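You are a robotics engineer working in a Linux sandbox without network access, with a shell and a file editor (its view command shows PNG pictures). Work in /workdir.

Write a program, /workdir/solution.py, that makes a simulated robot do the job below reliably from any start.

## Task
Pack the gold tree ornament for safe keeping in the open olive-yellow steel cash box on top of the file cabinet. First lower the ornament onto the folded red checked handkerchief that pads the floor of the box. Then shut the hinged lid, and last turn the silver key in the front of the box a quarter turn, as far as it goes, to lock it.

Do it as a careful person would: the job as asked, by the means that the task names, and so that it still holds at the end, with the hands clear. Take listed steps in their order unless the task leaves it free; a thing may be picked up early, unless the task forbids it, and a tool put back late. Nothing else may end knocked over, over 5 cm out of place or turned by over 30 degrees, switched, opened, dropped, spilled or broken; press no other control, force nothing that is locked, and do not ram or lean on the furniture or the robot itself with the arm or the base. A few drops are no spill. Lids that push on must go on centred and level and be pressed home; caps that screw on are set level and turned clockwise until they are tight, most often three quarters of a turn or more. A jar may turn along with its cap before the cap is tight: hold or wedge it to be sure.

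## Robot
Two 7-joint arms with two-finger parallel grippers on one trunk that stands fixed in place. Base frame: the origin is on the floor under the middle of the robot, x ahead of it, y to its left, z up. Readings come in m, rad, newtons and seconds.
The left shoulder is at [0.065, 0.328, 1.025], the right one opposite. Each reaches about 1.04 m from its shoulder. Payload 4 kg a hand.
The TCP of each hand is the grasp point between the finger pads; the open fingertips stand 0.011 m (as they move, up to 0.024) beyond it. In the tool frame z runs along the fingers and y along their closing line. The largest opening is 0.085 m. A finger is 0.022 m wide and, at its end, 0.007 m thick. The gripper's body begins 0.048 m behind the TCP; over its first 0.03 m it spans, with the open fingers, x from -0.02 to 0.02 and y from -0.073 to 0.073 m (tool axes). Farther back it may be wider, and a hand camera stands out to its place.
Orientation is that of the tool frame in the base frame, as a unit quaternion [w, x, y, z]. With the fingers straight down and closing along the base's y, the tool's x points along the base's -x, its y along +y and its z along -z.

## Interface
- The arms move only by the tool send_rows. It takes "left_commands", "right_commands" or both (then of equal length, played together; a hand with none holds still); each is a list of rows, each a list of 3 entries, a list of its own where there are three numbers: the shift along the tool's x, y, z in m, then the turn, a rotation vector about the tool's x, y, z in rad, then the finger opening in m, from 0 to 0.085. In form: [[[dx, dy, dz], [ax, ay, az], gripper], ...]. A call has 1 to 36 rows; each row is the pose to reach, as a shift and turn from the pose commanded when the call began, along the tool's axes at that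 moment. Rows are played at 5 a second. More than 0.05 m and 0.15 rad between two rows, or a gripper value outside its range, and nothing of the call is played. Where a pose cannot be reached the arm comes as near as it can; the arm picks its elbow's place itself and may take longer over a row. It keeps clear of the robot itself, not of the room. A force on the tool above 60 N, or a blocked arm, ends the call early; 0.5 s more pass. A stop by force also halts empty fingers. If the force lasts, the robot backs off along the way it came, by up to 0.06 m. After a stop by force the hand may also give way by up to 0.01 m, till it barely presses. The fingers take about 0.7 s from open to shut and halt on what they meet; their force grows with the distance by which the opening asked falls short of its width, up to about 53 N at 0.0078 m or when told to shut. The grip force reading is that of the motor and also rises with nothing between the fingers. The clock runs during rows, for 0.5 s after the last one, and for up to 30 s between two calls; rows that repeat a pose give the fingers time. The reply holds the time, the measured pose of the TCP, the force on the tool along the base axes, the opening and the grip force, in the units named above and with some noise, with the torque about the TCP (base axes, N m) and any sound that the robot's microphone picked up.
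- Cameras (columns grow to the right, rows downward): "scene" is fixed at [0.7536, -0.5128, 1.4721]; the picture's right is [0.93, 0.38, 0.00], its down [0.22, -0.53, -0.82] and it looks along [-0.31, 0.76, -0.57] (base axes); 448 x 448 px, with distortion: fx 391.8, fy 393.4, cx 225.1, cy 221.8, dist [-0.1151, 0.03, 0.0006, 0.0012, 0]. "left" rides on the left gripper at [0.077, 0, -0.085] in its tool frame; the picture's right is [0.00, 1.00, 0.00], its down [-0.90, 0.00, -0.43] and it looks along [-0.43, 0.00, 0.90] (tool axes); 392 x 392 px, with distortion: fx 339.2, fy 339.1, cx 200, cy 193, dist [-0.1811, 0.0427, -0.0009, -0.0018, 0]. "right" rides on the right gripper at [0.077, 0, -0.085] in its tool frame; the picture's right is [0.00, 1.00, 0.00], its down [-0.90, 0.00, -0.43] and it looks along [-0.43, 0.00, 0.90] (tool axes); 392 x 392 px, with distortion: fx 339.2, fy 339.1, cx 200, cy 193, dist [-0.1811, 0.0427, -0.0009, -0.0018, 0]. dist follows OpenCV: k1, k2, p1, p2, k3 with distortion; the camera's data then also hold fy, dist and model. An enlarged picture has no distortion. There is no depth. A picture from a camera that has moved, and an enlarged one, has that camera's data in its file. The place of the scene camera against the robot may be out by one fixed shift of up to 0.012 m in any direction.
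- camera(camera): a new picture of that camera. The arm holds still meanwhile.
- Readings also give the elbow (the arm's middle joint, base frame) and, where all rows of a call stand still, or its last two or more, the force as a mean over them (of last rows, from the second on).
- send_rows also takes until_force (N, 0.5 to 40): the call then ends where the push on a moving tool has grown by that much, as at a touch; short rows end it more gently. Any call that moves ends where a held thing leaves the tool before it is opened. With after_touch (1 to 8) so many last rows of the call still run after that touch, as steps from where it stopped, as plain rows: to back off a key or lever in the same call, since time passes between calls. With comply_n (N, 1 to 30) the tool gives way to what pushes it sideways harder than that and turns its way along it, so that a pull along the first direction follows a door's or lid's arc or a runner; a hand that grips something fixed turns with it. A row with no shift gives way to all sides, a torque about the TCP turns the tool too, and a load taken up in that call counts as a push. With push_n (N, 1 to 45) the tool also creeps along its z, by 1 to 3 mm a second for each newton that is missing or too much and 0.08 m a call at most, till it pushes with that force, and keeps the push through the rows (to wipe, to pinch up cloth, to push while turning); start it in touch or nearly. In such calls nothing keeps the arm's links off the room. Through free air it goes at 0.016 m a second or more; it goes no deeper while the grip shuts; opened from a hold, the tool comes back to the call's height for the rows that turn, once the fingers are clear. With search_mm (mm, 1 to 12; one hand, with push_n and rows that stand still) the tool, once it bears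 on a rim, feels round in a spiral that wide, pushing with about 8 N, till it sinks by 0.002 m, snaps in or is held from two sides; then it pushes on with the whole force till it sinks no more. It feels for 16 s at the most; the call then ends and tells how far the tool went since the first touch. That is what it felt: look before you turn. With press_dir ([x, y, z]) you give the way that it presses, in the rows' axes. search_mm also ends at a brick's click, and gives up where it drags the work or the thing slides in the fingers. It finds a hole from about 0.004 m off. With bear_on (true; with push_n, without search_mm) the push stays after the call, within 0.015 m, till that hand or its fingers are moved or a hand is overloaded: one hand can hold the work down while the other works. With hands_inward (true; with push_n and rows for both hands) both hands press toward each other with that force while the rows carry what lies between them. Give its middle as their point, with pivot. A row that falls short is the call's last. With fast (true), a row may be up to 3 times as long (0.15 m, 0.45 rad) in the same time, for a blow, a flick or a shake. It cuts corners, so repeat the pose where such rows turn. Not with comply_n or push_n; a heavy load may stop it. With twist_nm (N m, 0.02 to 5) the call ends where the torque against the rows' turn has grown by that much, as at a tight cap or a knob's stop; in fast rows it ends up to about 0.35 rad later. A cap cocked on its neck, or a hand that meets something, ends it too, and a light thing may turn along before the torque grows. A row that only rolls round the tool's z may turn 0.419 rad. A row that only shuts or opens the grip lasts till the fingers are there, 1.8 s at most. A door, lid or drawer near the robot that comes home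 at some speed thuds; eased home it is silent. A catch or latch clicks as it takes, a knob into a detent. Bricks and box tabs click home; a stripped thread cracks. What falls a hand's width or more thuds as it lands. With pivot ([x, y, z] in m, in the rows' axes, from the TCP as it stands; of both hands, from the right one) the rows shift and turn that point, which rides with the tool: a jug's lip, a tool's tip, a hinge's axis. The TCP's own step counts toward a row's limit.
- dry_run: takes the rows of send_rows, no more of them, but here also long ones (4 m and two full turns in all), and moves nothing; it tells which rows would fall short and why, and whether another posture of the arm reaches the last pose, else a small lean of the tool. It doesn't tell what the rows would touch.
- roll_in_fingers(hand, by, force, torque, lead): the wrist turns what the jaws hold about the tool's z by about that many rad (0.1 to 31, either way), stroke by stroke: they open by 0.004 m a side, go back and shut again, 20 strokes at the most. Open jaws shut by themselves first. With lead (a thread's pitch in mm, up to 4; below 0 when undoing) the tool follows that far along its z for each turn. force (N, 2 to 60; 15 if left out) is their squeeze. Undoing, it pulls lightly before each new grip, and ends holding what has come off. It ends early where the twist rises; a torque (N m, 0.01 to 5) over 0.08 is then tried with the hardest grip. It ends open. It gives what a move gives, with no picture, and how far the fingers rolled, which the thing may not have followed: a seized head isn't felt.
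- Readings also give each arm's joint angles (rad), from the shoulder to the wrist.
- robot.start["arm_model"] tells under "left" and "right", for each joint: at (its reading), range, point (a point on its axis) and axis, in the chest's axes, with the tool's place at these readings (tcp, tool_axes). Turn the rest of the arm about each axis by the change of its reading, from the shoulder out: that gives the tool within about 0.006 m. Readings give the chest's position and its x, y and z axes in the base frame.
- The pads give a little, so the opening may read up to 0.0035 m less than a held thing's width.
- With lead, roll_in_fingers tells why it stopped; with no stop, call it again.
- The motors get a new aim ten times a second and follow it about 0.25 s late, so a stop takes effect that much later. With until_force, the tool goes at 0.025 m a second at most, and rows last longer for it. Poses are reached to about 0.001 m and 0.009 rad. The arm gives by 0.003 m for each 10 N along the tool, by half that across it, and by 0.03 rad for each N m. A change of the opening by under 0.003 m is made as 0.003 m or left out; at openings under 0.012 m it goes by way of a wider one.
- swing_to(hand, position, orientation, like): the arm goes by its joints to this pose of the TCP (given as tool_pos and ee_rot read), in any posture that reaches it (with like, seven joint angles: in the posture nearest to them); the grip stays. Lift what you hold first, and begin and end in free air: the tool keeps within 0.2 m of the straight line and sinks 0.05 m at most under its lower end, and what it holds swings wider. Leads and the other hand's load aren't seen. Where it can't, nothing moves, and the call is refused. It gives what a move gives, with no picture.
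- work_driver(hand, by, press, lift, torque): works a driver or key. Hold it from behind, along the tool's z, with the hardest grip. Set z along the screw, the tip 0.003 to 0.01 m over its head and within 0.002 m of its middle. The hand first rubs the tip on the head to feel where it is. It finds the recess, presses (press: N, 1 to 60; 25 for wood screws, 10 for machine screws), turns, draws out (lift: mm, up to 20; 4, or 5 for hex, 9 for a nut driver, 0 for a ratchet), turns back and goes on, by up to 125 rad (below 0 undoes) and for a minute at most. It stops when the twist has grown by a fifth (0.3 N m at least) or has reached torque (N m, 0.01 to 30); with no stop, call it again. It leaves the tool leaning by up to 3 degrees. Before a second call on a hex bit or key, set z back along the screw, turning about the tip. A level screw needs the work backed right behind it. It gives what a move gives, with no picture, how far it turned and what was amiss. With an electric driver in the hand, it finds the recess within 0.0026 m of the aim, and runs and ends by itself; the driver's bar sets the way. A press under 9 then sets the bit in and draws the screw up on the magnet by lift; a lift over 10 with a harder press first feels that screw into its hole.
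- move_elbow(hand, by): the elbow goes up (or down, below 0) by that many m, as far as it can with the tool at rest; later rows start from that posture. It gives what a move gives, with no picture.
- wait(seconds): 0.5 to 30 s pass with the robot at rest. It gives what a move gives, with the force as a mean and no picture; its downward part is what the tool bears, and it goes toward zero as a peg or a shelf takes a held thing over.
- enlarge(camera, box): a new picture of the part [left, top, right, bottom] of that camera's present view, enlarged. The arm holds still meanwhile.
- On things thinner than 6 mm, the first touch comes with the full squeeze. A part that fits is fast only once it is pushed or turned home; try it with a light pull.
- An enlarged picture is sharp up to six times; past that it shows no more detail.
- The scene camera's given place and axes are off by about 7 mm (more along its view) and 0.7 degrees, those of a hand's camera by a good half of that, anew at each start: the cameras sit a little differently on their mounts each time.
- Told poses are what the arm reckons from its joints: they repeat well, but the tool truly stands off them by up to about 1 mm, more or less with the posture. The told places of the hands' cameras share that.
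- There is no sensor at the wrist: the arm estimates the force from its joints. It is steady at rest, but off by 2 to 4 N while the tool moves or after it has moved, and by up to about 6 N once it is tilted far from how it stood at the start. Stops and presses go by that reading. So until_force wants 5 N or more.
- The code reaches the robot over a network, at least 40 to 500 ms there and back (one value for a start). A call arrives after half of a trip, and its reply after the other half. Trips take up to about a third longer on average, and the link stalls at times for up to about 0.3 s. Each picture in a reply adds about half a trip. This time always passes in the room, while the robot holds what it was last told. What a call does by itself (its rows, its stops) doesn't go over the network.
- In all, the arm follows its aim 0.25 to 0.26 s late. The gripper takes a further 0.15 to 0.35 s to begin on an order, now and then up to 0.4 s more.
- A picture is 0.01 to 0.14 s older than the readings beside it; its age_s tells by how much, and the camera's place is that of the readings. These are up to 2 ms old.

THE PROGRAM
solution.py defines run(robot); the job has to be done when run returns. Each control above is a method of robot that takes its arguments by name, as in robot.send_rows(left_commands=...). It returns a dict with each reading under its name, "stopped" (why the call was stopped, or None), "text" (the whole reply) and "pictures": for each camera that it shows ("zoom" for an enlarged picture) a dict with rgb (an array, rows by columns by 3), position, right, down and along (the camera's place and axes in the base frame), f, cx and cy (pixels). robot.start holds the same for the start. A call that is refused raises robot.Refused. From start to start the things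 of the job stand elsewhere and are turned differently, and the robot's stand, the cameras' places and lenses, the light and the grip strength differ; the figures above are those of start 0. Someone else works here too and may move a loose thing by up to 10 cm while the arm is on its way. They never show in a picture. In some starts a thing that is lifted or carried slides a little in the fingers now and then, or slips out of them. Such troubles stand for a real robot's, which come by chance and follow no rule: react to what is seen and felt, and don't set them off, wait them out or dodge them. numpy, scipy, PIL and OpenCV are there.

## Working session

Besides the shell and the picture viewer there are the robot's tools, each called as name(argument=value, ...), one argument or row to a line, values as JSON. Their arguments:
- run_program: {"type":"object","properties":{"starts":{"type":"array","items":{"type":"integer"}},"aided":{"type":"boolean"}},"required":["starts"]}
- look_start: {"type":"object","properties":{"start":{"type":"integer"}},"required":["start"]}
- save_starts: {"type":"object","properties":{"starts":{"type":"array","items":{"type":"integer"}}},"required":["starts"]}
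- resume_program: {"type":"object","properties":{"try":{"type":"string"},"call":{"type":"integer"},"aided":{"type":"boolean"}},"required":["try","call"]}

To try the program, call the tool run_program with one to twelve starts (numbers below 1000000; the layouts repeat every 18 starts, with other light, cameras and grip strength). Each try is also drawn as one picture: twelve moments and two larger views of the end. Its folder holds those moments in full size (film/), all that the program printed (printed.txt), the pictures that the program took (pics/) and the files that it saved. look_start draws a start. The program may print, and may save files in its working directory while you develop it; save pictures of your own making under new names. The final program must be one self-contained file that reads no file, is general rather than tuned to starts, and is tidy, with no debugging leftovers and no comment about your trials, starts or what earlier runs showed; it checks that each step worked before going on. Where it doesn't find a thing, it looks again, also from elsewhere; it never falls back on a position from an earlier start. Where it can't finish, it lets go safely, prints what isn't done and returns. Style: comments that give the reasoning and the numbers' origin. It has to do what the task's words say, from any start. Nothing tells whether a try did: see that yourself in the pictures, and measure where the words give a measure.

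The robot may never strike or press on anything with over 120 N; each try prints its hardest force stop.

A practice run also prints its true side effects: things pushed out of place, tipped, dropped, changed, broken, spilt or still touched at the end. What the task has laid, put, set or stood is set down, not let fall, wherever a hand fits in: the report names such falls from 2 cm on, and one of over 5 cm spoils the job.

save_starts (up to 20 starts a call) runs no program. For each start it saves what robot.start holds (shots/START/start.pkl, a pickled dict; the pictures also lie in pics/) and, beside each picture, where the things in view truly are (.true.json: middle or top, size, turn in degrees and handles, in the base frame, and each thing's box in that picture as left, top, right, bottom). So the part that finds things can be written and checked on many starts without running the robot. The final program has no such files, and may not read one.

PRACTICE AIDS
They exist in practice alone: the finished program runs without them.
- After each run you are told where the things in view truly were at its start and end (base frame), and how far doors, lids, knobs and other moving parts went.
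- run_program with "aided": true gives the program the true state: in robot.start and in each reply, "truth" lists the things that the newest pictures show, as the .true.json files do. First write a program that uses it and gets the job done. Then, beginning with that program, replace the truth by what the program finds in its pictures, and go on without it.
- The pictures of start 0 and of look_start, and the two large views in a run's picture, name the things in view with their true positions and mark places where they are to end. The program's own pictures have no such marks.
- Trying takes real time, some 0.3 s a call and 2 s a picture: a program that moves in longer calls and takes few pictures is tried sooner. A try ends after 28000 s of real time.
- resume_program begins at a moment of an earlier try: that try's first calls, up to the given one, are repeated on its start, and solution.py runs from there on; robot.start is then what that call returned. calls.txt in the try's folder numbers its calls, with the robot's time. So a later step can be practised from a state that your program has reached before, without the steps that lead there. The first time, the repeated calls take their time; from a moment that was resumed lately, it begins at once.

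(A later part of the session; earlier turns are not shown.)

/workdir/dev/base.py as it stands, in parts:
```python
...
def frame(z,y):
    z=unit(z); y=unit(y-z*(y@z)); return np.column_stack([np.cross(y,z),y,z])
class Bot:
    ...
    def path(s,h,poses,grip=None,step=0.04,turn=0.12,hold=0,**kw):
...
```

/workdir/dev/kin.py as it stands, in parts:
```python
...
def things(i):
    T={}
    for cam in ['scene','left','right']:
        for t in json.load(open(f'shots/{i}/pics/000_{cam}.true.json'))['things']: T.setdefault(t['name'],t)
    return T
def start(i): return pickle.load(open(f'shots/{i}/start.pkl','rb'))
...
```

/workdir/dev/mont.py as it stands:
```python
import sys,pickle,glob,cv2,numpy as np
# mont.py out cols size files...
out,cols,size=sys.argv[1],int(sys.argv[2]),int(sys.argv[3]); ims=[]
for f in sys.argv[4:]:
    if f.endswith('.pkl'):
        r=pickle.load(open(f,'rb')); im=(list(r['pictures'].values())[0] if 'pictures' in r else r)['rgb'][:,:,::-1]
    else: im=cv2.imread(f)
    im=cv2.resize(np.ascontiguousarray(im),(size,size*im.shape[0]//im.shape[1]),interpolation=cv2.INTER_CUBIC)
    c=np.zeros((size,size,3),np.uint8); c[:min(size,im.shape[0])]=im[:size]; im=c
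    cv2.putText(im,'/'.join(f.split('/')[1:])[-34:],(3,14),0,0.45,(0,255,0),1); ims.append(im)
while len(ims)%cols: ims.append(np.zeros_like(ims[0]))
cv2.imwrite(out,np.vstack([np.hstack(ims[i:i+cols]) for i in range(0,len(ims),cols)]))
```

run_program(
  starts=[0],
  aided=true,
)

```text
start 0: the program crashed; ended at 50 s after 29 calls; force stops 0; side effects: cash box lid is still touched; picture: runs/005_start0/film.png
truly, at the start (base frame, m): tree ornament middle [0.819, 0.112, 0.77], turned -135.0 degrees; folded handkerchief middle [0.593, 0.182, 0.741], turned -135.0 degrees; cash box lid middle [0.688, 0.278, 0.886], turned to 105.0 degrees (shut 0.0, open 105.0); cash box key middle [0.521, 0.111, 0.778], turned to 90.0 degrees (shut 0.0, open 90.0)
truly, at the end (base frame, m): tree ornament middle [0.819, 0.112, 0.77], turned -135.0 degrees; folded handkerchief middle [0.593, 0.182, 0.741], turned -135.0 degrees; cash box lid middle [0.61, 0.199, 0.87], turned to 31.7 degrees (shut 0.0, open 105.0); cash box key middle [0.522, 0.11, 0.778], turned to 90.0 degrees (shut 0.0, open 90.0); cash box middle [0.593, 0.182, 0.768], turned -45.0 degrees; writing pad middle [0.793, 0.067, 0.735], turned -45.0 degrees; clear tray middle [0.819, 0.112, 0.757], turned -45.0 degrees; fabric bundle middle [0.331, 0.868, 1.156], turned -47.0 degrees; fabric bundle middle [0.331, 0.87, 1.136], turned -43.0 degrees; fabric bundle middle [0.33, 0.869, 1.116], turned -45.0 degrees; file cabinet top drawer top [0.711, 0.194, 0.733], turned -135.0 degrees
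truly, parts that move: cash box lid turns from 0 (shut) to 105 (open) degrees: 105 at the start, 31.5 to 105 on the way, 31.7 at the end; cash box key turns from 0 (shut) to 90 (open) degrees: 90 at the start, 90 to 90 on the way, 90 at the end
0.3, 1.6, -0.3] T [0.07, 0.04, 0.3] w 0.05 16.2 q [0.714, 0.74, -0.084, 1.196, 0.072, 0.419, -0.019] t 32.9 []
move right err 0.0009 0.005 stop None F [-0.6, 2.6, -0.9] T [0.16, -0.09, 0.12] w 0.05 15.5 q [0.716, 0.681, -0.075, 1.33, 0.077, 0.346, -0.03] t 34.9 []
move right err 0.0018 0.005 stop None F [0.0, 1.8, 0.4] T [0.05, 0.18, 0.26] w 0.05 15.8 q [0.702, 0.639, -0.086, 1.443, 0.075, 0.278, -0.024] t 36.9 []
    [('tree ornament', [0.819, 0.112, 0.77]), ('folded handkerchief', [0.593, 0.183, 0.741]), ('cash box lid', 58.0), ('cash box key', 90.0), ('cash box', [0.593, 0.183, 0.768]), ('clear tray', [0.819, 0.112, 0.757]), ('writing pad', [0.793, 0.067, 0.735]), ('fabric bundle', [0.331, 0.868, 1.156]), ('fabric bundle', [0.331, 0.87, 1.136]), ('fabric bundle', [0.33, 0.869, 1.116])]
move right err 0.0029 0.006 stop None F [1.1, -1.9, 0.3] T [0.19, 0.16, 0.43] w 0.0696 0.1 q [0.707, 0.641, -0.075, 1.454, 0.075, 0.264, -0.033] t 40.6 []
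    [('tree ornament', [0.819, 0.112, 0.77]), ('folded handkerchief', [0.593, 0.183, 0.741]), ('cash box lid', 57.8), ('cash box key', 90.0), ('cash box', [0.593, 0.183, 0.768]), ('clear tray', [0.819, 0.112, 0.757]), ('writing pad', [0.793, 0.067, 0.735]), ('fabric bundle', [0.331, 0.868, 1.156]), ('fabric bundle', [0.331, 0.87, 1.136]), ('fabric bundle', [0.33, 0.869, 1.116])]
move right err 0.0008 0.008 stop None F [1.0, -1.8, 0.5] T [0.24, 0.03, 0.79] w 0.05 16.7 q [0.712, 0.639, -0.073, 1.447, 0.08, 0.276, -0.03] t 44.0 []
move right err 0.0008 0.004 stop None F [-0.3, -1.2, 2.6] T [-0.04, 0.18, 0.73] w 0.05 16.4 q [0.712, 0.606, -0.068, 1.564, 0.079, 0.188, -0.04] t 46.0 []
move right err 0.0008 0.005 stop None F [-2.9, -1.7, 2.2] T [0.24, 0.08, 0.55] w 0.05 16.2 q [0.721, 0.588, -0.051, 1.663, 0.082, 0.106, -0.045] t 48.0 []
move right err 0.0028 0.005 stop None F [2.0, 1.1, -0.6] T [0.19, 0.12, 0.76] w 0.05 16.8 q [0.7, 0.588, -0.068, 1.759, 0.086, 0.012, -0.037] t 50.0 []
Traceback (most recent call last):
  File "solution.py", line 117, in run
    state()
    ~~~~~^^
  File "solution.py", line 100, in state
    r=b.shot('scene','s'); print('   ',[(t['name'],t.get('now',t['centre'])) for t in r['truth']])
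                                                               ~^^^^^^^^^^
KeyError: 'centre'
```

```bash
cd /workdir; sed -i "s/print('   ',\[(t\['name'\],t.get('now',t\['centre'\])) for t in r\['truth'\]\])/print('   ',[t.get('now',t.get('centre')) for t in r['truth'] if 'cash' in t['name']])/" solution.py; grep -n "def state" -A2 solution.py; cut -c1-170 runs/005_start0/printed.txt | head -14
```

```text
99:    def state():
100-        r=b.shot('scene','s'); print('   ',[t.get('now',t.get('centre')) for t in r['truth'] if 'cash' in t['name']])
101-    b.go('left',[0.25,0.5,1.25],b.pose('left')[1])
move left err 0.0338 0.003 stop None F [0.9, 0.4, 2.0] T [-0.03, 0.01, 0.18] w 0.0851 0.0 q [1.127, -0.463, 0.908, 1.351, 0.405, 2.053, 3.063] t 2.1 ['left hand out of re
move right err 0.0011 0.004 stop None F [0.5, -0.8, -0.4] T [0.1, -0.03, 0.46] w 0.0752 0.0 q [0.73, 0.867, -0.08, 0.831, 0.065, 0.663, -0.007] t 12.1 []
move right err 0.0007 0.008 stop None F [1.0, 0.4, 1.2] T [-0.12, 0.07, 0.36] w 0.0752 0.1 q [0.74, 1.023, -0.073, 0.649, 0.065, 0.681, 0.0] t 14.7 []
move right err 0.0010 0.005 stop None F [1.2, 1.6, 2.9] T [-0.16, 0.02, 0.73] w 0.05 16.4 q [0.738, 1.026, -0.079, 0.639, 0.061, 0.689, 0.003] t 17.4 []
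move right err 0.0007 0.003 stop None F [0.6, 0.7, 4.3] T [0.02, 0.23, 0.61] w 0.05 16.1 q [0.738, 0.948, -0.072, 0.782, 0.068, 0.628, -0.014] t 19.5 []
move right err 0.0007 0.004 stop None F [0.1, 1.6, 2.2] T [0.17, -0.08, 0.52] w 0.05 16.3 q [0.73, 0.874, -0.077, 0.92, 0.07, 0.562, -0.016] t 21.4 []
move right err 0.0009 0.004 stop None F [-0.8, 2.4, 2.8] T [0.0, -0.12, 0.35] w 0.05 16.4 q [0.726, 0.812, -0.075, 1.04, 0.073, 0.511, -0.021] t 23.4 []
    [('tree ornament', [0.819, 0.112, 0.77]), ('folded handkerchief', [0.593, 0.183, 0.741]), ('cash box lid', 84.1), ('cash box key', 90.0), ('cash box', [0.593, 0.183, 
move right err 0.0032 0.003 stop None F [-0.2, 0.3, 0.6] T [-0.05, -0.03, 0.43] w 0.0696 0.1 q [0.721, 0.813, -0.079, 1.045, 0.072, 0.503, -0.016] t 26.9 []
    [('tree ornament', [0.819, 0.112, 0.77]), ('folded handkerchief', [0.593, 0.183, 0.741]), ('cash box lid', 84.0), ('cash box key', 90.0), ('cash box', [0.593, 0.183, 
move right err 0.0005 0.005 stop None F [-0.1, -0.5, 0.5] T [-0.09, -0.12, 0.24] w 0.05 16.5 q [0.728, 0.812, -0.075, 1.042, 0.073, 0.508, -0.021] t 30.9 []
move right err 0.0003 0.005 stop None F [0.3, 1.6, -0.3] T [0.07, 0.04, 0.3] w 0.05 16.2 q [0.714, 0.74, -0.084, 1.196, 0.072, 0.419, -0.019] t 32.9 []
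move right err 0.0009 0.005 stop None F [-0.6, 2.6, -0.9] T [0.16, -0.09, 0.12] w 0.05 15.5 q [0.716, 0.681, -0.075, 1.33, 0.077, 0.346, -0.03] t 34.9 []
move right err 0.0018 0.005 stop None F [0.0, 1.8, 0.4] T [0.05, 0.18, 0.26] w 0.05 15.8 q [0.702, 0.639, -0.086, 1.443, 0.075, 0.278, -0.024] t 36.9 []
```

run_program(
  starts=[0],
  aided=true,
)

```text
start 0: the program ran to its end; ended at 106 s after 70 calls; force stops 0; side effects: none; picture: runs/006_start0/film.png
truly, at the start (base frame, m): tree ornament middle [0.819, 0.112, 0.77], turned -135.0 degrees; folded handkerchief middle [0.593, 0.182, 0.741], turned -135.0 degrees; cash box lid middle [0.688, 0.278, 0.886], turned to 105.0 degrees (shut 0.0, open 105.0); cash box key middle [0.521, 0.111, 0.778], turned to 90.0 degrees (shut 0.0, open 90.0)
truly, at the end (base frame, m): tree ornament middle [0.819, 0.112, 0.77], turned -135.0 degrees; folded handkerchief middle [0.594, 0.182, 0.741], turned -135.0 degrees; cash box lid middle [0.593, 0.181, 0.826], turned to -0.0 degrees (shut 0.0, open 105.0); cash box key middle [0.523, 0.11, 0.778], turned to 0.0 degrees (shut 0.0, open 90.0); cash box middle [0.594, 0.182, 0.768], turned -45.0 degrees; writing pad middle [0.793, 0.067, 0.735], turned -45.0 degrees; clear tray middle [0.819, 0.112, 0.757], turned -45.0 degrees; file cabinet top drawer top [0.711, 0.194, 0.733], turned -135.0 degrees; fabric bundle middle [0.331, 0.868, 1.156], turned -47.0 degrees; fabric bundle middle [0.331, 0.87, 1.136], turned -43.0 degrees; fabric bundle middle [0.33, 0.869, 1.116], turned -45.0 degrees
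truly, parts that move: cash box lid turns from 0 (shut) to 105 (open) degrees: 105 at the start, -0 to 105 on the way, -0 at the end; cash box key turns from 0 (shut) to 90 (open) degrees: 90 at the start, -0 to 90 on the way, 0 at the end
1.772, 1.292, 1.035, 1.82, -0.414, 0.026, 0.021] t 68.2 []
    [-0.0, 45.0, [0.594, 0.181, 0.768]]
move right err 0.0014 0.004 stop None F [1.5, 0.2, 0.0] T [-0.08, 0.11, 0.12] w 0.0455 0.1 q [1.772, 1.297, 1.037, 1.815, -0.415, 0.03, 0.019] t 71.6 []
    [-0.0, 45.0, [0.594, 0.181, 0.768]]
move right err 0.0011 0.004 stop None F [0.2, -0.3, 0.6] T [-0.13, 0.15, 0.28] w 0.0451 0.0 q [1.649, 1.035, 0.654, 1.871, 1.499, 0.386, -1.724] t 77.7 []
move right err 0.0012 0.006 stop None F [0.6, 0.1, -0.8] T [-0.05, -0.08, 0.55] w 0.0252 0.0 q [-0.271, 1.236, -0.949, 1.784, 2.602, -0.173, -2.196] t 82.3 []
move right err 0.0009 0.006 stop None F [1.5, -0.8, -0.3] T [0.06, 0.15, 0.73] w 0.0252 0.0 q [-0.192, 1.302, -0.944, 1.723, 2.578, -0.141, -2.164] t 84.7 []
move right err 0.0007 0.007 stop None F [1.8, -1.2, 0.8] T [-0.49, 0.33, 0.87] w 0.0028 48.6 q [-0.195, 1.299, -0.949, 1.733, 2.574, -0.12, -2.157] t 87.0 []
    [-0.0, 44.8, [0.593, 0.181, 0.768]]
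move right err 0.0004 0.008 stop None F [1.3, -3.7, -3.4] T [0.15, -0.06, 0.45] w 0.0028 48.7 q [-0.066, 1.136, -0.869, 1.817, 2.541, 0.068, -2.159] t 89.3 []
    [-0.0, 30.5, [0.593, 0.182, 0.768]]
move right err 0.0005 0.005 stop None F [-0.9, -1.7, 1.0] T [0.33, -0.36, 0.04] w 0.0028 49.0 q [0.154, 0.967, -0.689, 1.871, 2.505, 0.213, -2.199] t 91.7 []
    [-0.0, 14.8, [0.593, 0.182, 0.768]]
move right err 0.0005 0.007 stop None F [-0.1, 1.3, 1.3] T [-0.18, 0.05, 0.18] w 0.0028 49.0 q [0.337, 0.89, -0.553, 1.902, 2.4, 0.33, -2.154] t 94.1 []
    [-0.0, 4.4, [0.593, 0.182, 0.768]]
move right err 0.0003 0.011 stop None F [-1.3, -1.0, 3.6] T [0.15, -0.04, 0.34] w 0.0028 48.3 q [0.431, 0.862, -0.468, 1.906, 2.367, 0.354, -2.157] t 96.5 ['heard: click']
    [-0.0, 0.6, [0.593, 0.182, 0.768]]
move right err 0.0002 0.028 stop None F [0.3, -1.3, 5.4] T [0.3, 1.04, 0.0] w 0.0032 48.3 q [0.48, 0.852, -0.431, 1.906, 2.321, 0.374, -2.138] t 98.8 []
    [-0.0, -0.0, [0.593, 0.182, 0.768]]
move right err 0.0006 0.004 stop None F [2.0, 2.3, 4.0] T [0.63, 1.16, -0.18] w 0.0053 50.7 q [0.564, 0.84, -0.368, 1.906, 2.257, 0.407, -2.087] t 101.2 []
    [-0.0, -0.0, [0.593, 0.182, 0.768]]
move right err 0.0015 0.039 stop None F [1.3, -0.9, 0.3] T [0.07, 0.1, 0.37] w 0.0301 0.0 q [0.461, 0.86, -0.447, 1.909, 2.354, 0.379, -2.128] t 103.8 []
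move right err 0.0007 0.004 stop None F [1.6, -1.5, 0.5] T [0.13, 0.03, 0.46] w 0.0301 0.1 q [0.438, 0.641, -0.436, 2.047, 2.269, 0.272, -2.136] t 105.3 []
    [-0.0, 0.0, [0.594, 0.182, 0.768]]
```

```bash
cd /workdir; cut -c1-190 runs/006_start0/printed.txt | sed -n 20,44p | sed 's/q \[[^]]*\]//'; python3 dev/mont.py dev/m.png 4 330 $(ls runs/006_start0/*.pkl | grep -v _s.pkl)
```

```text
move right err 0.0005 0.006 stop None F [1.4, 1.3, 0.6] T [-0.1, 0.22, 0.19] w 0.05 15.5  t 47.2 []
move right err 0.0017 0.003 stop None F [1.9, 3.1, -1.1] T [-0.03, 0.07, 0.47] w 0.05 15.6  t 49.2 []
    [31.9, 90.0, [0.593, 0.181, 0.768]]
move right err 0.0014 0.007 stop None F [-0.3, -1.7, 0.3] T [0.1, 0.0, 0.43] w 0.0707 0.0  t 52.1 ['heard: click']
    [-0.0, 90.0, [0.593, 0.181, 0.768]]
move right err 0.0004 0.002 stop None F [0.0, -0.3, -0.7] T [0.02, 0.0, 0.4] w 0.0707 0.0  t 54.5 []
move right err 0.0013 0.008 stop None F [0.3, -1.2, -0.1] T [0.24, -0.02, 0.48] w 0.0448 0.1  t 56.1 []
move right err 0.0007 0.009 stop None F [0.1, -1.8, 0.7] T [0.01, 0.0, 0.51] w 0.0448 0.1  t 58.7 []
move right err 0.0010 0.005 stop None F [0.9, -2.3, 0.9] T [0.3, -0.15, 0.66] w 0.022 52.8  t 61.2 []
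move right err 0.0009 0.001 stop None F [-3.2, -2.9, 1.0] T [0.15, -0.35, 0.19] w 0.022 53.0  t 63.2 []
    [-0.0, 74.9, [0.593, 0.181, 0.768]]
move right err 0.0008 0.001 stop None F [-1.9, -2.9, 2.8] T [0.16, 0.26, 0.11] w 0.022 52.6  t 65.6 []
    [-0.0, 59.9, [0.593, 0.181, 0.768]]
move right err 0.0007 0.004 stop None F [-2.3, -4.0, 2.8] T [0.1, 0.18, 0.23] w 0.022 52.7  t 68.2 []
    [-0.0, 45.0, [0.594, 0.181, 0.768]]
move right err 0.0014 0.004 stop None F [1.5, 0.2, 0.0] T [-0.08, 0.11, 0.12] w 0.0455 0.1  t 71.6 []
    [-0.0, 45.0, [0.594, 0.181, 0.768]]
move right err 0.0011 0.004 stop None F [0.2, -0.3, 0.6] T [-0.13, 0.15, 0.28] w 0.0451 0.0  t 77.7 []
move right err 0.0012 0.006 stop None F [0.6, 0.1, -0.8] T [-0.05, -0.08, 0.55] w 0.0252 0.0  t 82.3 []
move right err 0.0009 0.006 stop None F [1.5, -0.8, -0.3] T [0.06, 0.15, 0.73] w 0.0252 0.0  t 84.7 []
move right err 0.0007 0.007 stop None F [1.8, -1.2, 0.8] T [-0.49, 0.33, 0.87] w 0.0028 48.6  t 87.0 []
    [-0.0, 44.8, [0.593, 0.181, 0.768]]
move right err 0.0004 0.008 stop None F [1.3, -3.7, -3.4] T [0.15, -0.06, 0.45] w 0.0028 48.7  t 89.3 []
    [-0.0, 30.5, [0.593, 0.182, 0.768]]
move right err 0.0005 0.005 stop None F [-0.9, -1.7, 1.0] T [0.33, -0.36, 0.04] w 0.0028 49.0  t 91.7 []
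```

View /workdir/dev/m.png

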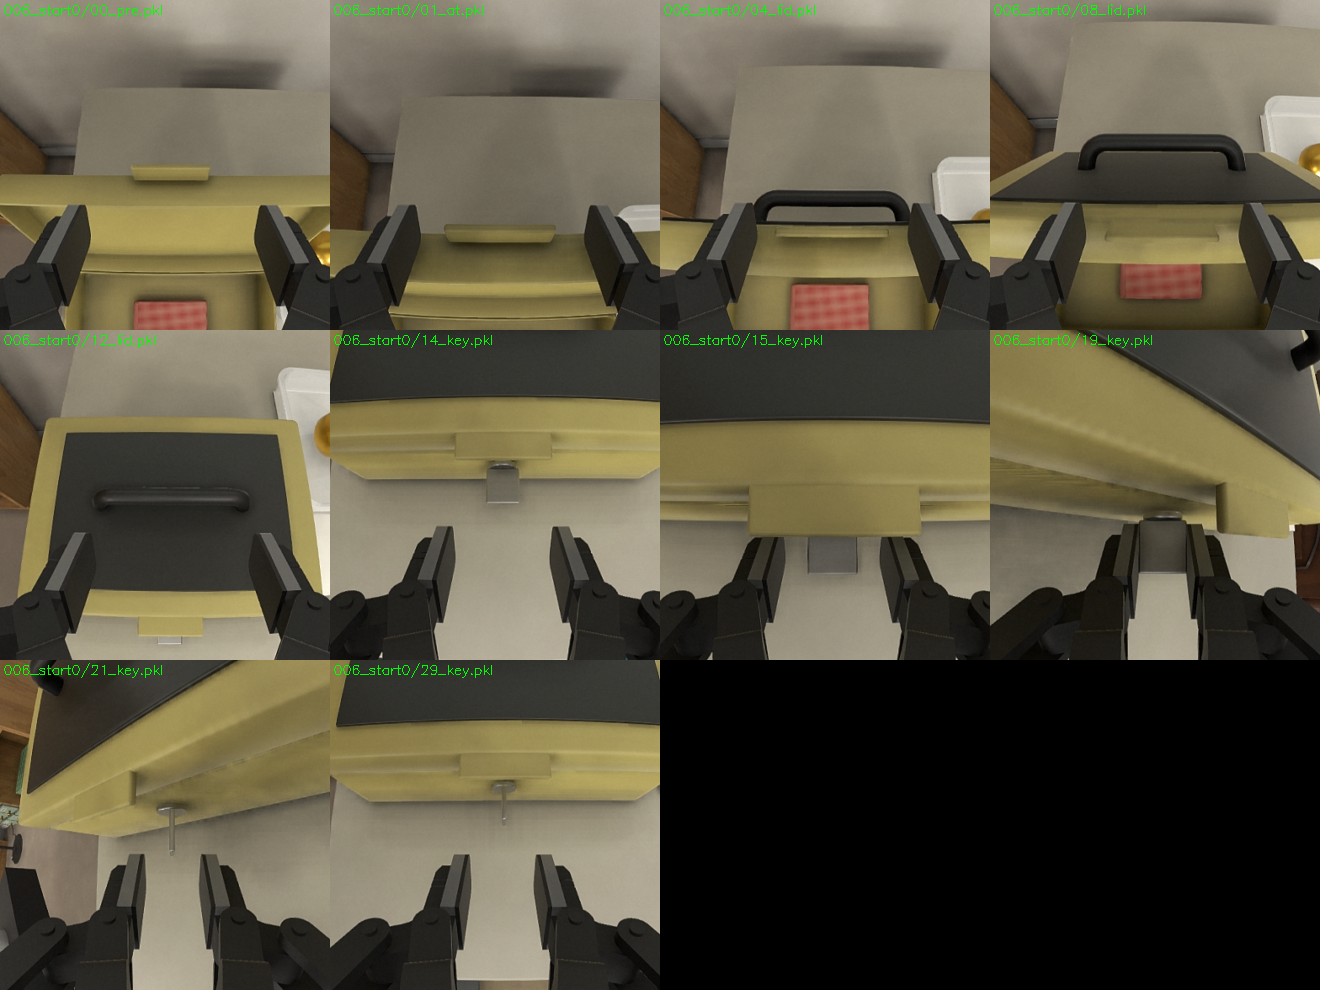

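```bash
mkdir -p /workdir/src; cd /workdir; cat > src/a_geometry.py <<'E'
"""Pack the gold ornament in the cash box, shut the lid and lock it with the key.

A model of the box is fitted to its olive outline in the pictures; the lid's tab, the key
and all obstacles follow from that pose. Each step picks the hand and the lean of the tool
that leave the most room, looks again from close by, acts, and checks the outcome.
Units are metres, radians and newtons.
"""
from dataclasses import dataclass, replace

import cv2
import numpy as np
from scipy.ndimage import gaussian_filter1d, map_coordinates
from scipy.optimize import least_squares
from scipy.spatial.transform import Rotation

X, Y, Z = np.eye(3)
DEG = np.pi / 180

# Sizes of the things, measured on them. Box axes: origin in the middle of its underside,
# x from the key to the hinge, y to the left as seen from the key, z up.
HALF_DEPTH, HALF_WIDTH, RIM = 0.090, 0.125, 0.070
CORNER, BEVEL, WALL = 0.010, 0.003, 0.003
HINGE = np.array([HALF_DEPTH, 0.0, RIM])
# Lid axes: origin on the hinge, the same as the box's axes when the lid is shut.
LID_LENGTH, LID_HEIGHT = 0.180, 0.024
TAB_END, TAB_HEIGHT, TAB_WIDTH, TAB_THICK = 0.197, 0.021, 0.050, 0.004
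LID_OPEN = 105 * DEG
# The key's bow is a flat plate that stands out of the front, along the key's axis.
KEY_HEIGHT, BOW_ROOT, BOW_END, BOW_WIDTH, BOW_THICK = 0.045, -0.094, -0.118, 0.022, 0.003
ROSETTE_RADIUS = 0.009
CLOTH_TOP = 0.013                        # top of the handkerchief over the box's underside
BALL_RADIUS, BALL_FOOT = 0.031, 0.029    # the ornament is a little flattened
TRAY_RIM = 0.044                         # rim of the tray, on its pad, over the cabinet top

# The gripper, from the robot's data sheet.
WIDEST, FINGER_WIDTH = 0.085, 0.022
CAMERA_AT = np.array([0.077, 0.0, -0.085])
CAMERA_PITCH = np.arcsin(0.43)           # the hand camera looks this far in toward the fingers


class Trouble(Exception):
    """A step can't be finished; the text says why."""


def unit(v):
    return v / np.linalg.norm(v)


def turn(vector):
    """Rotation matrix of a rotation vector."""
    return cv2.Rodrigues(np.asarray(vector, float))[0]


def turn_of(matrix):
    """Rotation vector of a rotation matrix."""
    return Rotation.from_matrix(matrix).as_rotvec()


def heading(v):
    return np.arctan2(v[1], v[0])


def wrap(angle):
    return (angle + np.pi) % (2 * np.pi) - np.pi


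def leaning(azimuth, tilt):
    """Tool axes pointing toward `azimuth`, `tilt` off straight down, with the jaws closing
    level and the camera on top, where it is clear of rims and of the cabinet."""
    return turn(azimuth * Z) @ turn(-tilt * Y) @ np.diag([1.0, -1.0, -1.0])


def fingertip(opening):
    """How far the fingertips stand beyond the TCP. They swing on 57 mm links, from
    0.024 m when shut back to 0.011 m when wide open."""
    return 0.024 - 0.057 + np.sqrt(0.057 ** 2 - max(opening / 2 - 0.006, 0.0) ** 2)


def rounded_outline(inset, height):
    """Points round the box's plan, `inset` inside its walls."""
    angle = (np.arange(4)[:, None] * 90 + np.linspace(0, 90, 5)) * DEG
    x = np.array([[1], [-1], [-1], [1]]) * (HALF_DEPTH - CORNER) + (CORNER - inset) * np.cos(angle)
    y = np.array([[1], [1], [-1], [-1]]) * (HALF_WIDTH - CORNER) + (CORNER - inset) * np.sin(angle)
    return np.column_stack([x.ravel(), y.ravel(), np.full(x.size, height)])


def corners(low, high):
    return np.array(np.meshgrid(*zip(low, high))).reshape(3, -1).T


BODY_POINTS = np.vstack([rounded_outline(BEVEL, 0), rounded_outline(0, BEVEL),
                         rounded_outline(0, RIM)])
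LID_POINTS = np.vstack([rounded_outline(0, 0.001), rounded_outline(0, LID_HEIGHT - BEVEL),
                        rounded_outline(BEVEL, LID_HEIGHT)]) - HALF_DEPTH * X
TAB_LOW = (-TAB_END, -TAB_WIDTH / 2, TAB_HEIGHT - TAB_THICK / 2)
TAB_HIGH = (-LID_LENGTH, TAB_WIDTH / 2, TAB_HEIGHT + TAB_THICK / 2)
TAB_POINTS = corners(TAB_LOW, TAB_HIGH)


@dataclass(frozen=True)
class Box:
    """Where the cash box stands, and how far its lid is open."""
    x: float
    y: float
    z: float
    yaw: float
    lid: float

    @property
    def numbers(self):
        return np.array([self.x, self.y, self.z, self.yaw, self.lid])

    @property
    def origin(self):
        return np.array([self.x, self.y, self.z])

    @property
    def axes(self):
        return turn(self.yaw * Z)

    @property
    def lid_axes(self):
        return self.axes @ turn(self.lid * Y)

    def at(self, points):
        """From box axes to the base frame."""
        return np.asarray(points) @ self.axes.T + self.origin

    def on_lid(self, points):
        """From lid axes to the base frame."""
        return np.asarray(points) @ self.lid_axes.T + self.at(HINGE)

    def local(self, points):
        """From the base frame to box axes."""
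        return (points - self.origin) @ self.axes

    def parts(self):
        """Body, lid and tab, each as the corners of a convex solid."""
        return [self.at(BODY_POINTS), self.on_lid(LID_POINTS), self.on_lid(TAB_POINTS)]

    def distance(self, points):
        """Distance of each point from the box, its lid and key, and the cabinet top."""
        def block(p, low, high):
            gap = np.maximum(np.subtract(low, p), np.subtract(p, high))
            return np.linalg.norm(np.maximum(gap, 0), axis=1) + np.minimum(gap.max(axis=1), 0)

        d, w, bow = HALF_DEPTH, HALF_WIDTH, BOW_WIDTH / 2
        p = self.local(points)
        mirrored = np.column_stack([np.abs(p[:, :2]), p[:, 2]])
        q = (points - self.at(HINGE)) @ self.lid_axes
        return np.min([
            p[:, 2],
            block(mirrored, (d - WALL, -w, 0), (d, w, RIM)),
            block(mirrored, (-d, w - WALL, 0), (d, w, RIM)),
            block(p, (BOW_END, -bow, KEY_HEIGHT - bow), (-d, bow, KEY_HEIGHT + bow)),
            block(q, (-LID_LENGTH, -w, 0), (0, w, LID_HEIGHT)),
            block(q, TAB_LOW, TAB_HIGH),
            block(q, (-0.10, -0.07, 0), (-0.08, 0.07, 0.06)),    # the carrying handle
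        ], axis=0)


E
cat > src/b_vision.py <<'E'
class View:
    """One picture, its camera, and the colour measures that tell the things apart.

    `mount` is the camera's error against its told pose (shift and turn in its own axes).
    It is shared by all views of that camera and improves as the box is fitted.
    """

    def __init__(self, camera, picture, mount, tool=None):
        self.camera, self.mount, self.tool = camera, mount, tool
        self.told_position = np.array(picture["position"], float)
        self.told_axes = Rotation.from_matrix(
            np.column_stack([picture[k] for k in ("right", "down", "along")])).as_matrix()
        self.focal = np.array([picture["f"], picture.get("fy", picture["f"])])
        self.centre = np.array([picture["cx"], picture["cy"]])
        self.dist = np.array(picture.get("dist", np.zeros(5)), float)
        rgb = cv2.GaussianBlur(picture["rgb"].astype(np.float32), (0, 0), 0.7) + 4
        red, self.bright, blue = np.moveaxis(rgb, 2, 0)
        # Colour ratios don't change with the brightness of the light. As (redness,
        # yellowness): box (0.12, 0.5), cabinet (0.1, 0.17), cloth (0.55, 0.16),
        # wood (0.5, 0.7), gold (0.28, 1.0); a colour cast shifts both by up to 0.06.
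        self.redness = np.log(red / self.bright)
        self.yellowness = np.log(self.bright / blue)
        # This mix is 0.35 on the box's paint and under 0.15 on the cabinet and on wood.
        self.olive = (1.6 * self.bright - 0.6 * red - blue) / (self.bright + 4)

    def pose(self, mount=None):
        mount = self.mount if mount is None else mount
        return self.told_position + self.told_axes @ mount[:3], self.told_axes @ turn(mount[3:])

    def in_camera(self, points, mount=None):
        position, axes = self.pose(mount)
        return (np.atleast_2d(points) - position) @ axes

    def pixels(self, flat):
        """Pixels of pinhole coordinates (OpenCV's lens model)."""
        x, y = flat[..., 0], flat[..., 1]
        k1, k2, p1, p2, k3 = self.dist
        r2 = x * x + y * y
        k = 1 + r2 * (k1 + r2 * (k2 + r2 * k3))
        bent = np.stack([x * k + 2 * p1 * x * y + p2 * (r2 + 2 * x * x),
                         y * k + 2 * p2 * x * y + p1 * (r2 + 2 * y * y)], axis=-1)
        return bent * self.focal + self.centre

    def flat(self, points, mount=None):
        """Pinhole coordinates of points in the base frame."""
        p = self.in_camera(points, mount)
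        return p[:, :2] / np.maximum(p[:, 2:], 0.01)

    def project(self, points, mount=None):
        return self.pixels(self.flat(points, mount))

    def rays(self, pixels):
        """Unit directions, in the base frame, of these pixels."""
        bent = (np.atleast_2d(pixels) - self.centre) / self.focal
        flat = cv2.undistortPointsIter(bent[:, None], np.eye(3), self.dist, None, None,
                                       (cv2.TERM_CRITERIA_COUNT, 20, 0))[:, 0]
        rays = np.column_stack([flat, np.ones(len(flat))]) @ self.pose()[1].T
        return rays / np.linalg.norm(rays, axis=1, keepdims=True)

    def on_level(self, pixels, height):
        """Where the rays of these pixels meet a level plane."""
        position, rays = self.pose()[0], self.rays(pixels)
        return position + rays * (height - position[2]) / rays[:, 2:]

    def paint(self):
        """Mask of the box's olive paint."""
        return ((self.olive > 0.23) & (self.redness < 0.27) & (self.redness > -0.05)
                & (self.yellowness < 0.8) & (self.bright > 35))


def sample(image, pixels):
    """The image's values at these pixels; NaN outside it."""
    return map_coordinates(image, [pixels[..., 1], pixels[..., 0]], order=1, cval=np.nan)


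def steepest_fall(image, starts, normals, reach):
    """Search `reach` pixels both ways along each normal for the image's steepest fall.
    Returns the pixels of the edges and which of them are true peaks of the slope."""
    steps = np.arange(-reach - 3, reach + 3.1, 0.5)
    profile = sample(image, starts[:, None] + steps[:, None] * normals[:, None])
    fall = np.nan_to_num(-gaussian_filter1d(profile, 2, axis=1, order=1), nan=-1e3)
    rows, best = np.arange(len(starts)), fall[:, 6:-6].argmax(axis=1) + 6
    before, peak, after = (fall[rows, best + k] for k in (-1, 0, 1))
    found = (peak >= np.maximum(before, after)) & (np.minimum(before, after) > -1e3)
    between = np.clip(0.5 * (before - after) / (before - 2 * peak + after - 1e-9), -1, 1)
    return starts + (steps[best] + 0.5 * between)[:, None] * normals, found


def blobs(mask, smallest):
    """The mask's connected patches, largest first."""
    mask = cv2.morphologyEx(mask.astype(np.uint8), cv2.MORPH_OPEN, np.ones((3, 3), np.uint8))
    _, labels, stats, _ = cv2.connectedComponentsWithStats(mask)
    areas = stats[1:, cv2.CC_STAT_AREA]
    return [labels == k + 1 for k in np.argsort(-areas)[:6] if areas[k] >= smallest]


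def pixels_of(mask):
    return np.argwhere(mask)[:, ::-1].astype(float)


def outline_weights(view, box):
    """Points every 4 pixels along the model's outline, as weights on its corners, and the
    same for a step along the outline."""
    parts = [(view.flat(p) * view.focal[0]).astype(np.float32) for p in box.parts()]
    hulls = [cv2.convexHull(p, returnPoints=False)[:, 0] for p in parts]
    first = np.cumsum([0] + [len(p) for p in parts])
    one = np.eye(first[-1])
    points, steps = [], []
    for k, (part, hull) in enumerate(zip(parts, hulls)):
        others = [parts[j][hulls[j]] for j in range(len(parts)) if j != k]
        for a, b in zip(hull, np.roll(hull, -1)):
            count = min(int(np.linalg.norm(part[a] - part[b]) / 4 + 0.7), 150)
            for t in (np.arange(count) + 0.5) / max(count, 1):
                weights = (1 - t) * one[first[k] + a] + t * one[first[k] + b]
                points.append(weights)
                steps.append((one[first[k] + b] - one[first[k] + a], others))
    points = np.reshape(points, (-1, len(one)))
    flat = view.flat(points @ np.vstack(box.parts()))
    shown = [i for i, p in enumerate(flat) if p @ p < 0.9 and all(
        cv2.pointPolygonTest(other, tuple(p * view.focal[0]), True) < -3 for other in steps[i][1])]
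    return points[shown], np.reshape([steps[i][0] for i in shown], (-1, len(one)))


def outline_edges(view, box, reach):
    """Match the model's outline to the edge of the paint. Returns the weights, edge pixels
    and normals of the matches, and how many outline points were open to view."""
    weights, steps = outline_weights(view, box)
    model = np.vstack(box.parts())
    starts = view.project(weights @ model)
    along = view.project((weights + 0.01 * steps) @ model) - starts
    normals = along[:, ::-1] * [1, -1] / np.linalg.norm(along, axis=1, keepdims=True)
    edges, found = steepest_fall(view.olive, starts, normals, reach)
    inside, outside = (sample(view.olive, edges + k * normals) for k in (-3, 3))
    found &= (inside > 0.22) & (inside - outside > 0.12)
    # Where the picture is dark, the black gripper may hide the outline.
    open_to_view = np.sum(sample(view.bright, starts - 3 * normals) > 70)
    return weights[found], edges[found], normals[found], open_to_view


def pad_edges(view):
    """Match the two edges of each finger pad that stand dark against the background: its
    end and its far side. The pads' places on the tool are known, which ties the camera to
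    the TCP. Returns points in the base frame, edge pixels and normals."""
    position, axes, opening = view.tool
    tip, far = fingertip(opening), -FINGER_WIDTH / 2
    t = np.linspace(0.15, 0.85, 10)[:, None]
    points, steps = [], []
    for side in (-1, 1):
        corner = np.array([far, side * opening / 2, tip])
        for edge in (FINGER_WIDTH * X, -0.03 * Z):
            points.append(corner + t * edge)
            steps.append(np.tile(0.01 * edge, (len(t), 1)))
    points, steps = np.vstack(points), np.vstack(steps)
    middles = np.column_stack([0 * points[:, 0], points[:, 1], 0 * points[:, 0] + tip - 0.015])
    points, steps, middles = points @ axes.T + position, steps @ axes.T, middles @ axes.T + position
    return points, steps, middles


def fit_box(views, box, spread, reaches, free_mounts=False):
    """Fit the box to its outline in the views. `spread` is how far each of its numbers may
    be off; with `free_mounts` the cameras' mounts are fitted too. Returns the box and, for
    the worst view, the share of the outline that lies within 1.5 pixels of an edge."""
    mounts = {v.camera: v.mount for v in views} if free_mounts else {}
    slot = {name: slice(5 + 6 * i, 11 + 6 * i) for i, name in enumerate(mounts)}
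    expected = np.concatenate([box.numbers, np.zeros(6 * len(mounts))])
    # The data sheet: the scene camera is off by 12 mm and 0.7 degrees, a hand's by half.
    spreads = np.concatenate([spread] + [
        np.repeat([0.010, 0.7 * DEG] if name == "scene" else [0.003, 0.4 * DEG], 3)
        for name in mounts])
    state = np.concatenate([box.numbers, *mounts.values()])

    def misses(state, matches):
        model = np.vstack(Box(*state[:5]).parts())
        return [np.sum((view.project(weights @ model, state[slot[view.camera]] if mounts else None)
                        - edges) * normals, axis=1)
                for view, (weights, edges, normals, _) in zip(views, matches)]

    for reach in reaches:
        matches = [outline_edges(view, Box(*state[:5]), reach) for view in views]
        state = least_squares(
            lambda s: np.concatenate(misses(s, matches) + [(s - expected) / spreads]),
            state, loss="cauchy", f_scale=reach / 4, x_scale=spreads, max_nfev=25).x
        for name, mount in mounts.items():
            mount[:] = state[slot[name]]
    shares = [np.sum(np.abs(miss) < 1.5) / max(match[3], 60)
              for miss, match in zip(misses(state, matches), matches)]
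    return Box(*state[:5]), min(shares)


def search_box(views, known=None):
    """Rough pose of the box, from how well its silhouette covers the paint in all views.
    A `known` box gives the height and the lid's angle. Returns the box and the overlap."""
    size, scale = 112, 70.0     # small pinhole pictures that hold each camera's whole field
    grid = (np.stack(np.meshgrid(range(size), range(size)), axis=-1) - size / 2) / scale
    seen, centres = [], []
    for view in views:
        patches = blobs(view.paint(), 400)
        if patches:
            pixels = view.pixels(grid)
            paint = sample(np.any(patches, axis=0).astype(float), pixels) > 0.5
            seen.append((view, paint, (sample(view.bright, pixels) > 70) & ~paint))
            centres.append((view, pixels_of(patches[0]).mean(axis=0)))
    if len(seen) < (1 if known else 2):
        return None, 0.0

    def overlap(numbers):
        parts, both, either = Box(*numbers).parts(), 0, 1
        for view, paint, other in seen:
            shape = np.zeros((size, size), np.uint8)
            for part in parts[:2]:
                flat = np.clip(view.flat(part), -20, 20) * scale + size / 2
                cv2.fillConvexPoly(shape, cv2.convexHull(np.int32(flat * 16)), 1, shift=4)
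            both += np.count_nonzero(paint & (shape > 0))
            either += np.count_nonzero(paint | (other & (shape > 0)))
        return both / either

    def climb(numbers, strides):
        moves = np.diag([1, 1, 0 if known else 1, 6, 0 if known else 4])   # m and rad alike
        moves = [sign * m for m in moves if m.any() for sign in (1, -1)]
        best = overlap(numbers)
        for stride in strides:
            for _ in range(25):
                before = best
                for move in moves:
                    score = overlap(numbers + stride * move)
                    if score > best:
                        best, numbers = score, numbers + stride * move
                if best == before:
                    break
        return best, numbers

    if known:
        middle = np.mean([view.on_level(c, known.z + RIM)[0] for view, c in centres], axis=0)
    else:   # the point nearest to the rays through the middle of the paint
        across = [np.eye(3) - np.outer(*view.rays(c)[[0, 0]]) for view, c in centres]
        middle = np.linalg.lstsq(sum(across), sum(
            a @ view.pose()[0] for a, (view, _) in zip(across, centres)), rcond=None)[0]
    lid = known.lid if known else LID_OPEN
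    tries = [climb(np.array([middle[0], middle[1], middle[2] - RIM, yaw, lid]), (0.04, 0.02))
             for yaw in np.arange(-180, 180, 30) * DEG]
    tries = [climb(numbers, (0.01, 0.005, 0.0025))
             for _, numbers in sorted(tries, key=lambda t: -t[0])[:3]]
    score, numbers = max(tries, key=lambda t: t[0])
    box = Box(*numbers)
    # A shut box looks nearly the same from behind: keep the front where it was.
    if known and abs(wrap(box.yaw - known.yaw)) > 90 * DEG:
        box = replace(box, yaw=wrap(box.yaw + np.pi))
    return box, score


E
cat > dev/t3.py <<'E'
import sys,time,pickle; sys.path.insert(0,'dev')
from kin import things,start
exec(open('src/a_geometry.py').read()+open('src/b_vision.py').read())
for i in range(18):
    s=start(i); c=np.array(things(i)['folded handkerchief']['centre']); tr=np.r_[c[:2],0.733,45*DEG,105*DEG]
    views=[View(n,p,np.zeros(6)) for n,p in s['pictures'].items()]
    t=time.time(); b,sc=search_box(views); t1=time.time()
    f=lambda b:np.round((b.numbers-tr)*[1e3,1e3,1e3,1/DEG,1/DEG],1)
    b2,sh=fit_box(views,b,[0.03,0.03,0.03,0.2,0.2],(10,5,3),True)
    print(i,f(b),'%.2f'%sc,f(b2),'%.2f  %.1fs %.1fs'%(sh,t1-t,time.time()-t1))
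E
python3 - <<'E'
import re
s=open('/workdir/src/b_vision.py').read()
open('/workdir/src/b_vision.py','w').write(s)
E
python3 dev/t3.py
```

```text
0 [ 5.7  4.7  2.1 -1.4 -5.7] 0.77 [ 7.6 -4.9  1.9 -0.3  1.1] 0.82  0.2s 0.2s
1 [ 0.3  2.8 -4.  -0.4 -5.7] 0.77 [-3.3 -1.6 -1.1  0.   1.3] 0.77  0.2s 0.1s
2 [ 4.5 -2.  15.   3.7 -1.7] 0.75 [17.4 34.1 -7.2  0.8 -6.2] 0.73  0.2s 0.3s
3 [  6.3   6.1 -10.4  -1.2  -6.9] 0.77 [ 0.5 -1.2 -5.5  0.   1.1] 0.63  0.2s 0.2s
4 [2.7 1.9 4.7 1.2 0.6] 0.79 [-4.8 -2.7  5.3 -0.3  1.1] 0.75  0.2s 0.2s
5 [ 7.2 -4.3 -9.7 -0.3  1.1] 0.83 [ 5.  -5.8 -8.2 -0.1  1.6] 0.66  0.2s 0.2s
6 [ 6.1 -1.9 -1.4  1.2 -3.4] 0.83 [-5.1 -7.2 -3.5 -0.2  1.6] 0.63  0.2s 0.3s
7 [12.3  3.8 -9.1 -0.5 -2.9] 0.82 [11.2 -0.3 -9.8 -0.3  1. ] 0.84  0.2s 0.2s
8 [ 7.3  0.6 -5.3  0.5 -4.6] 0.80 [ 4.4 -1.2 -1.2 -0.3 -0.2] 0.78  0.2s 0.2s
9 [  4.2   2.  -10.4  -0.5   0. ] 0.82 [-0.5 -4.6 -4.6 -0.1  2.4] 0.77  0.2s 0.2s
10 [-5.3  8.1  5.2 -1.2 -8.6] 0.79 [ 5.9  1.  -3.8 -0.   0.7] 0.92  0.2s 0.2s
11 [ 8.1  7.6 -2.6  0.6 -4.6] 0.79 [ 4.7 -3.9 -3.   0.1  1.4] 0.92  0.2s 0.1s
12 [ 9.4  3.6 -1.9  0.6 -4.6] 0.77 [ 6.  -1.9 -0.8 -0.1  1.3] 0.87  0.2s 0.2s
13 [-0.   3.7  8.2 -0.5 -6.3] 0.78 [ 1.9 -1.9 -2.6 -0.2  0.5] 0.70  0.2s 0.2s
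14 [  6.4   1.5 -11.9  -1.4   4. ] 0.73 [ 4.  -4.6 -8.5 -0.2  1.2] 0.53  0.2s 0.1s
15 [ 5.  -2.7 -2.7 -0.6 -1.7] 0.80 [ 4.8 -4.1 -4.5 -0.2  1.3] 0.69  0.2s 0.2s
16 [ 5.5  1.4 -4.7 -0.5 -3.4] 0.82 [ 2.5 -5.5 -4.5 -0.2  0.8] 0.61  0.2s 0.2s
17 [ -0.4   4.3 -14.1  -1.2  -3.4] 0.79 [-6.3 -5.5 10.6  0.   2.4] 0.74  0.2s 0.3s
```

```bash
cd /workdir; cat > dev/viz.py <<'E'
def overlay(v,rgb,box,reach=3,z=1):
    im=np.ascontiguousarray(cv2.resize(rgb[:,:,::-1],None,fx=z,fy=z,interpolation=cv2.INTER_CUBIC))
    w,e,n,_=outline_edges(v,box,reach); m=np.vstack(box.parts()); r=np.sum((v.project(w@m)-e)*n,1)
    for p in v.project(outline_weights(v,box)[0]@m): cv2.circle(im,tuple(np.int32((p+.5)*z)),0,(255,255,255),-1)
    for p,x in zip(e,r): cv2.circle(im,tuple(np.int32((p+.5)*z)),1,(0,255,0) if abs(x)<0.7 else (0,0,255) if x>0 else (255,0,0),-1)
    return im
E
cat > dev/t4.py <<'E'
import sys,time,pickle; sys.path.insert(0,'dev')
from kin import things,start
exec(open('src/a_geometry.py').read()+open('src/b_vision.py').read()+open('dev/viz.py').read())
rows=[]
for i in [2,14]:
    s=start(i)
    views=[View(n,p,np.zeros(6)) for n,p in s['pictures'].items()]
    b,sc=search_box(views); b2,sh=fit_box(views,b,[0.03,0.03,0.03,0.2,0.2],(10,5,3),True)
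    print([np.round(v.mount*1000,1) for v in views])
    rows.append(np.hstack([cv2.resize(overlay(v,s['pictures'][v.camera]['rgb'],b2),(392,392)) for v in views]))
    rows.append(np.hstack([cv2.resize(s['pictures'][v.camera]['rgb'][:,:,::-1]//3+np.uint8(v.paint()[...,None]*150),(392,392)) for v in views]))
cv2.imwrite('dev/m.png',cv2.resize(np.vstack(rows),None,fx=0.8,fy=0.8,interpolation=cv2.INTER_AREA))
E
python3 dev/t4.py
```

```text
[array([ 26.4,   4.1, -16.1,   3.5,   0.1, -18.4]), array([-1.560e+01, -1.000e-01,  5.030e+01,  7.000e-01,  1.177e+02,
        2.620e+01]), array([  0. , -23. ,  -0.5, -71.3,  94.2,   1.1])]
[array([-13. ,   2.8, -13. ,  -1.6,  -0.5,  -0.6]), array([-0.3,  0.8, -0.7, -2.6,  1. ,  0.1]), array([  0.9,  -0.8,   6.2,   4.1, -10.4, -11.2])]
```

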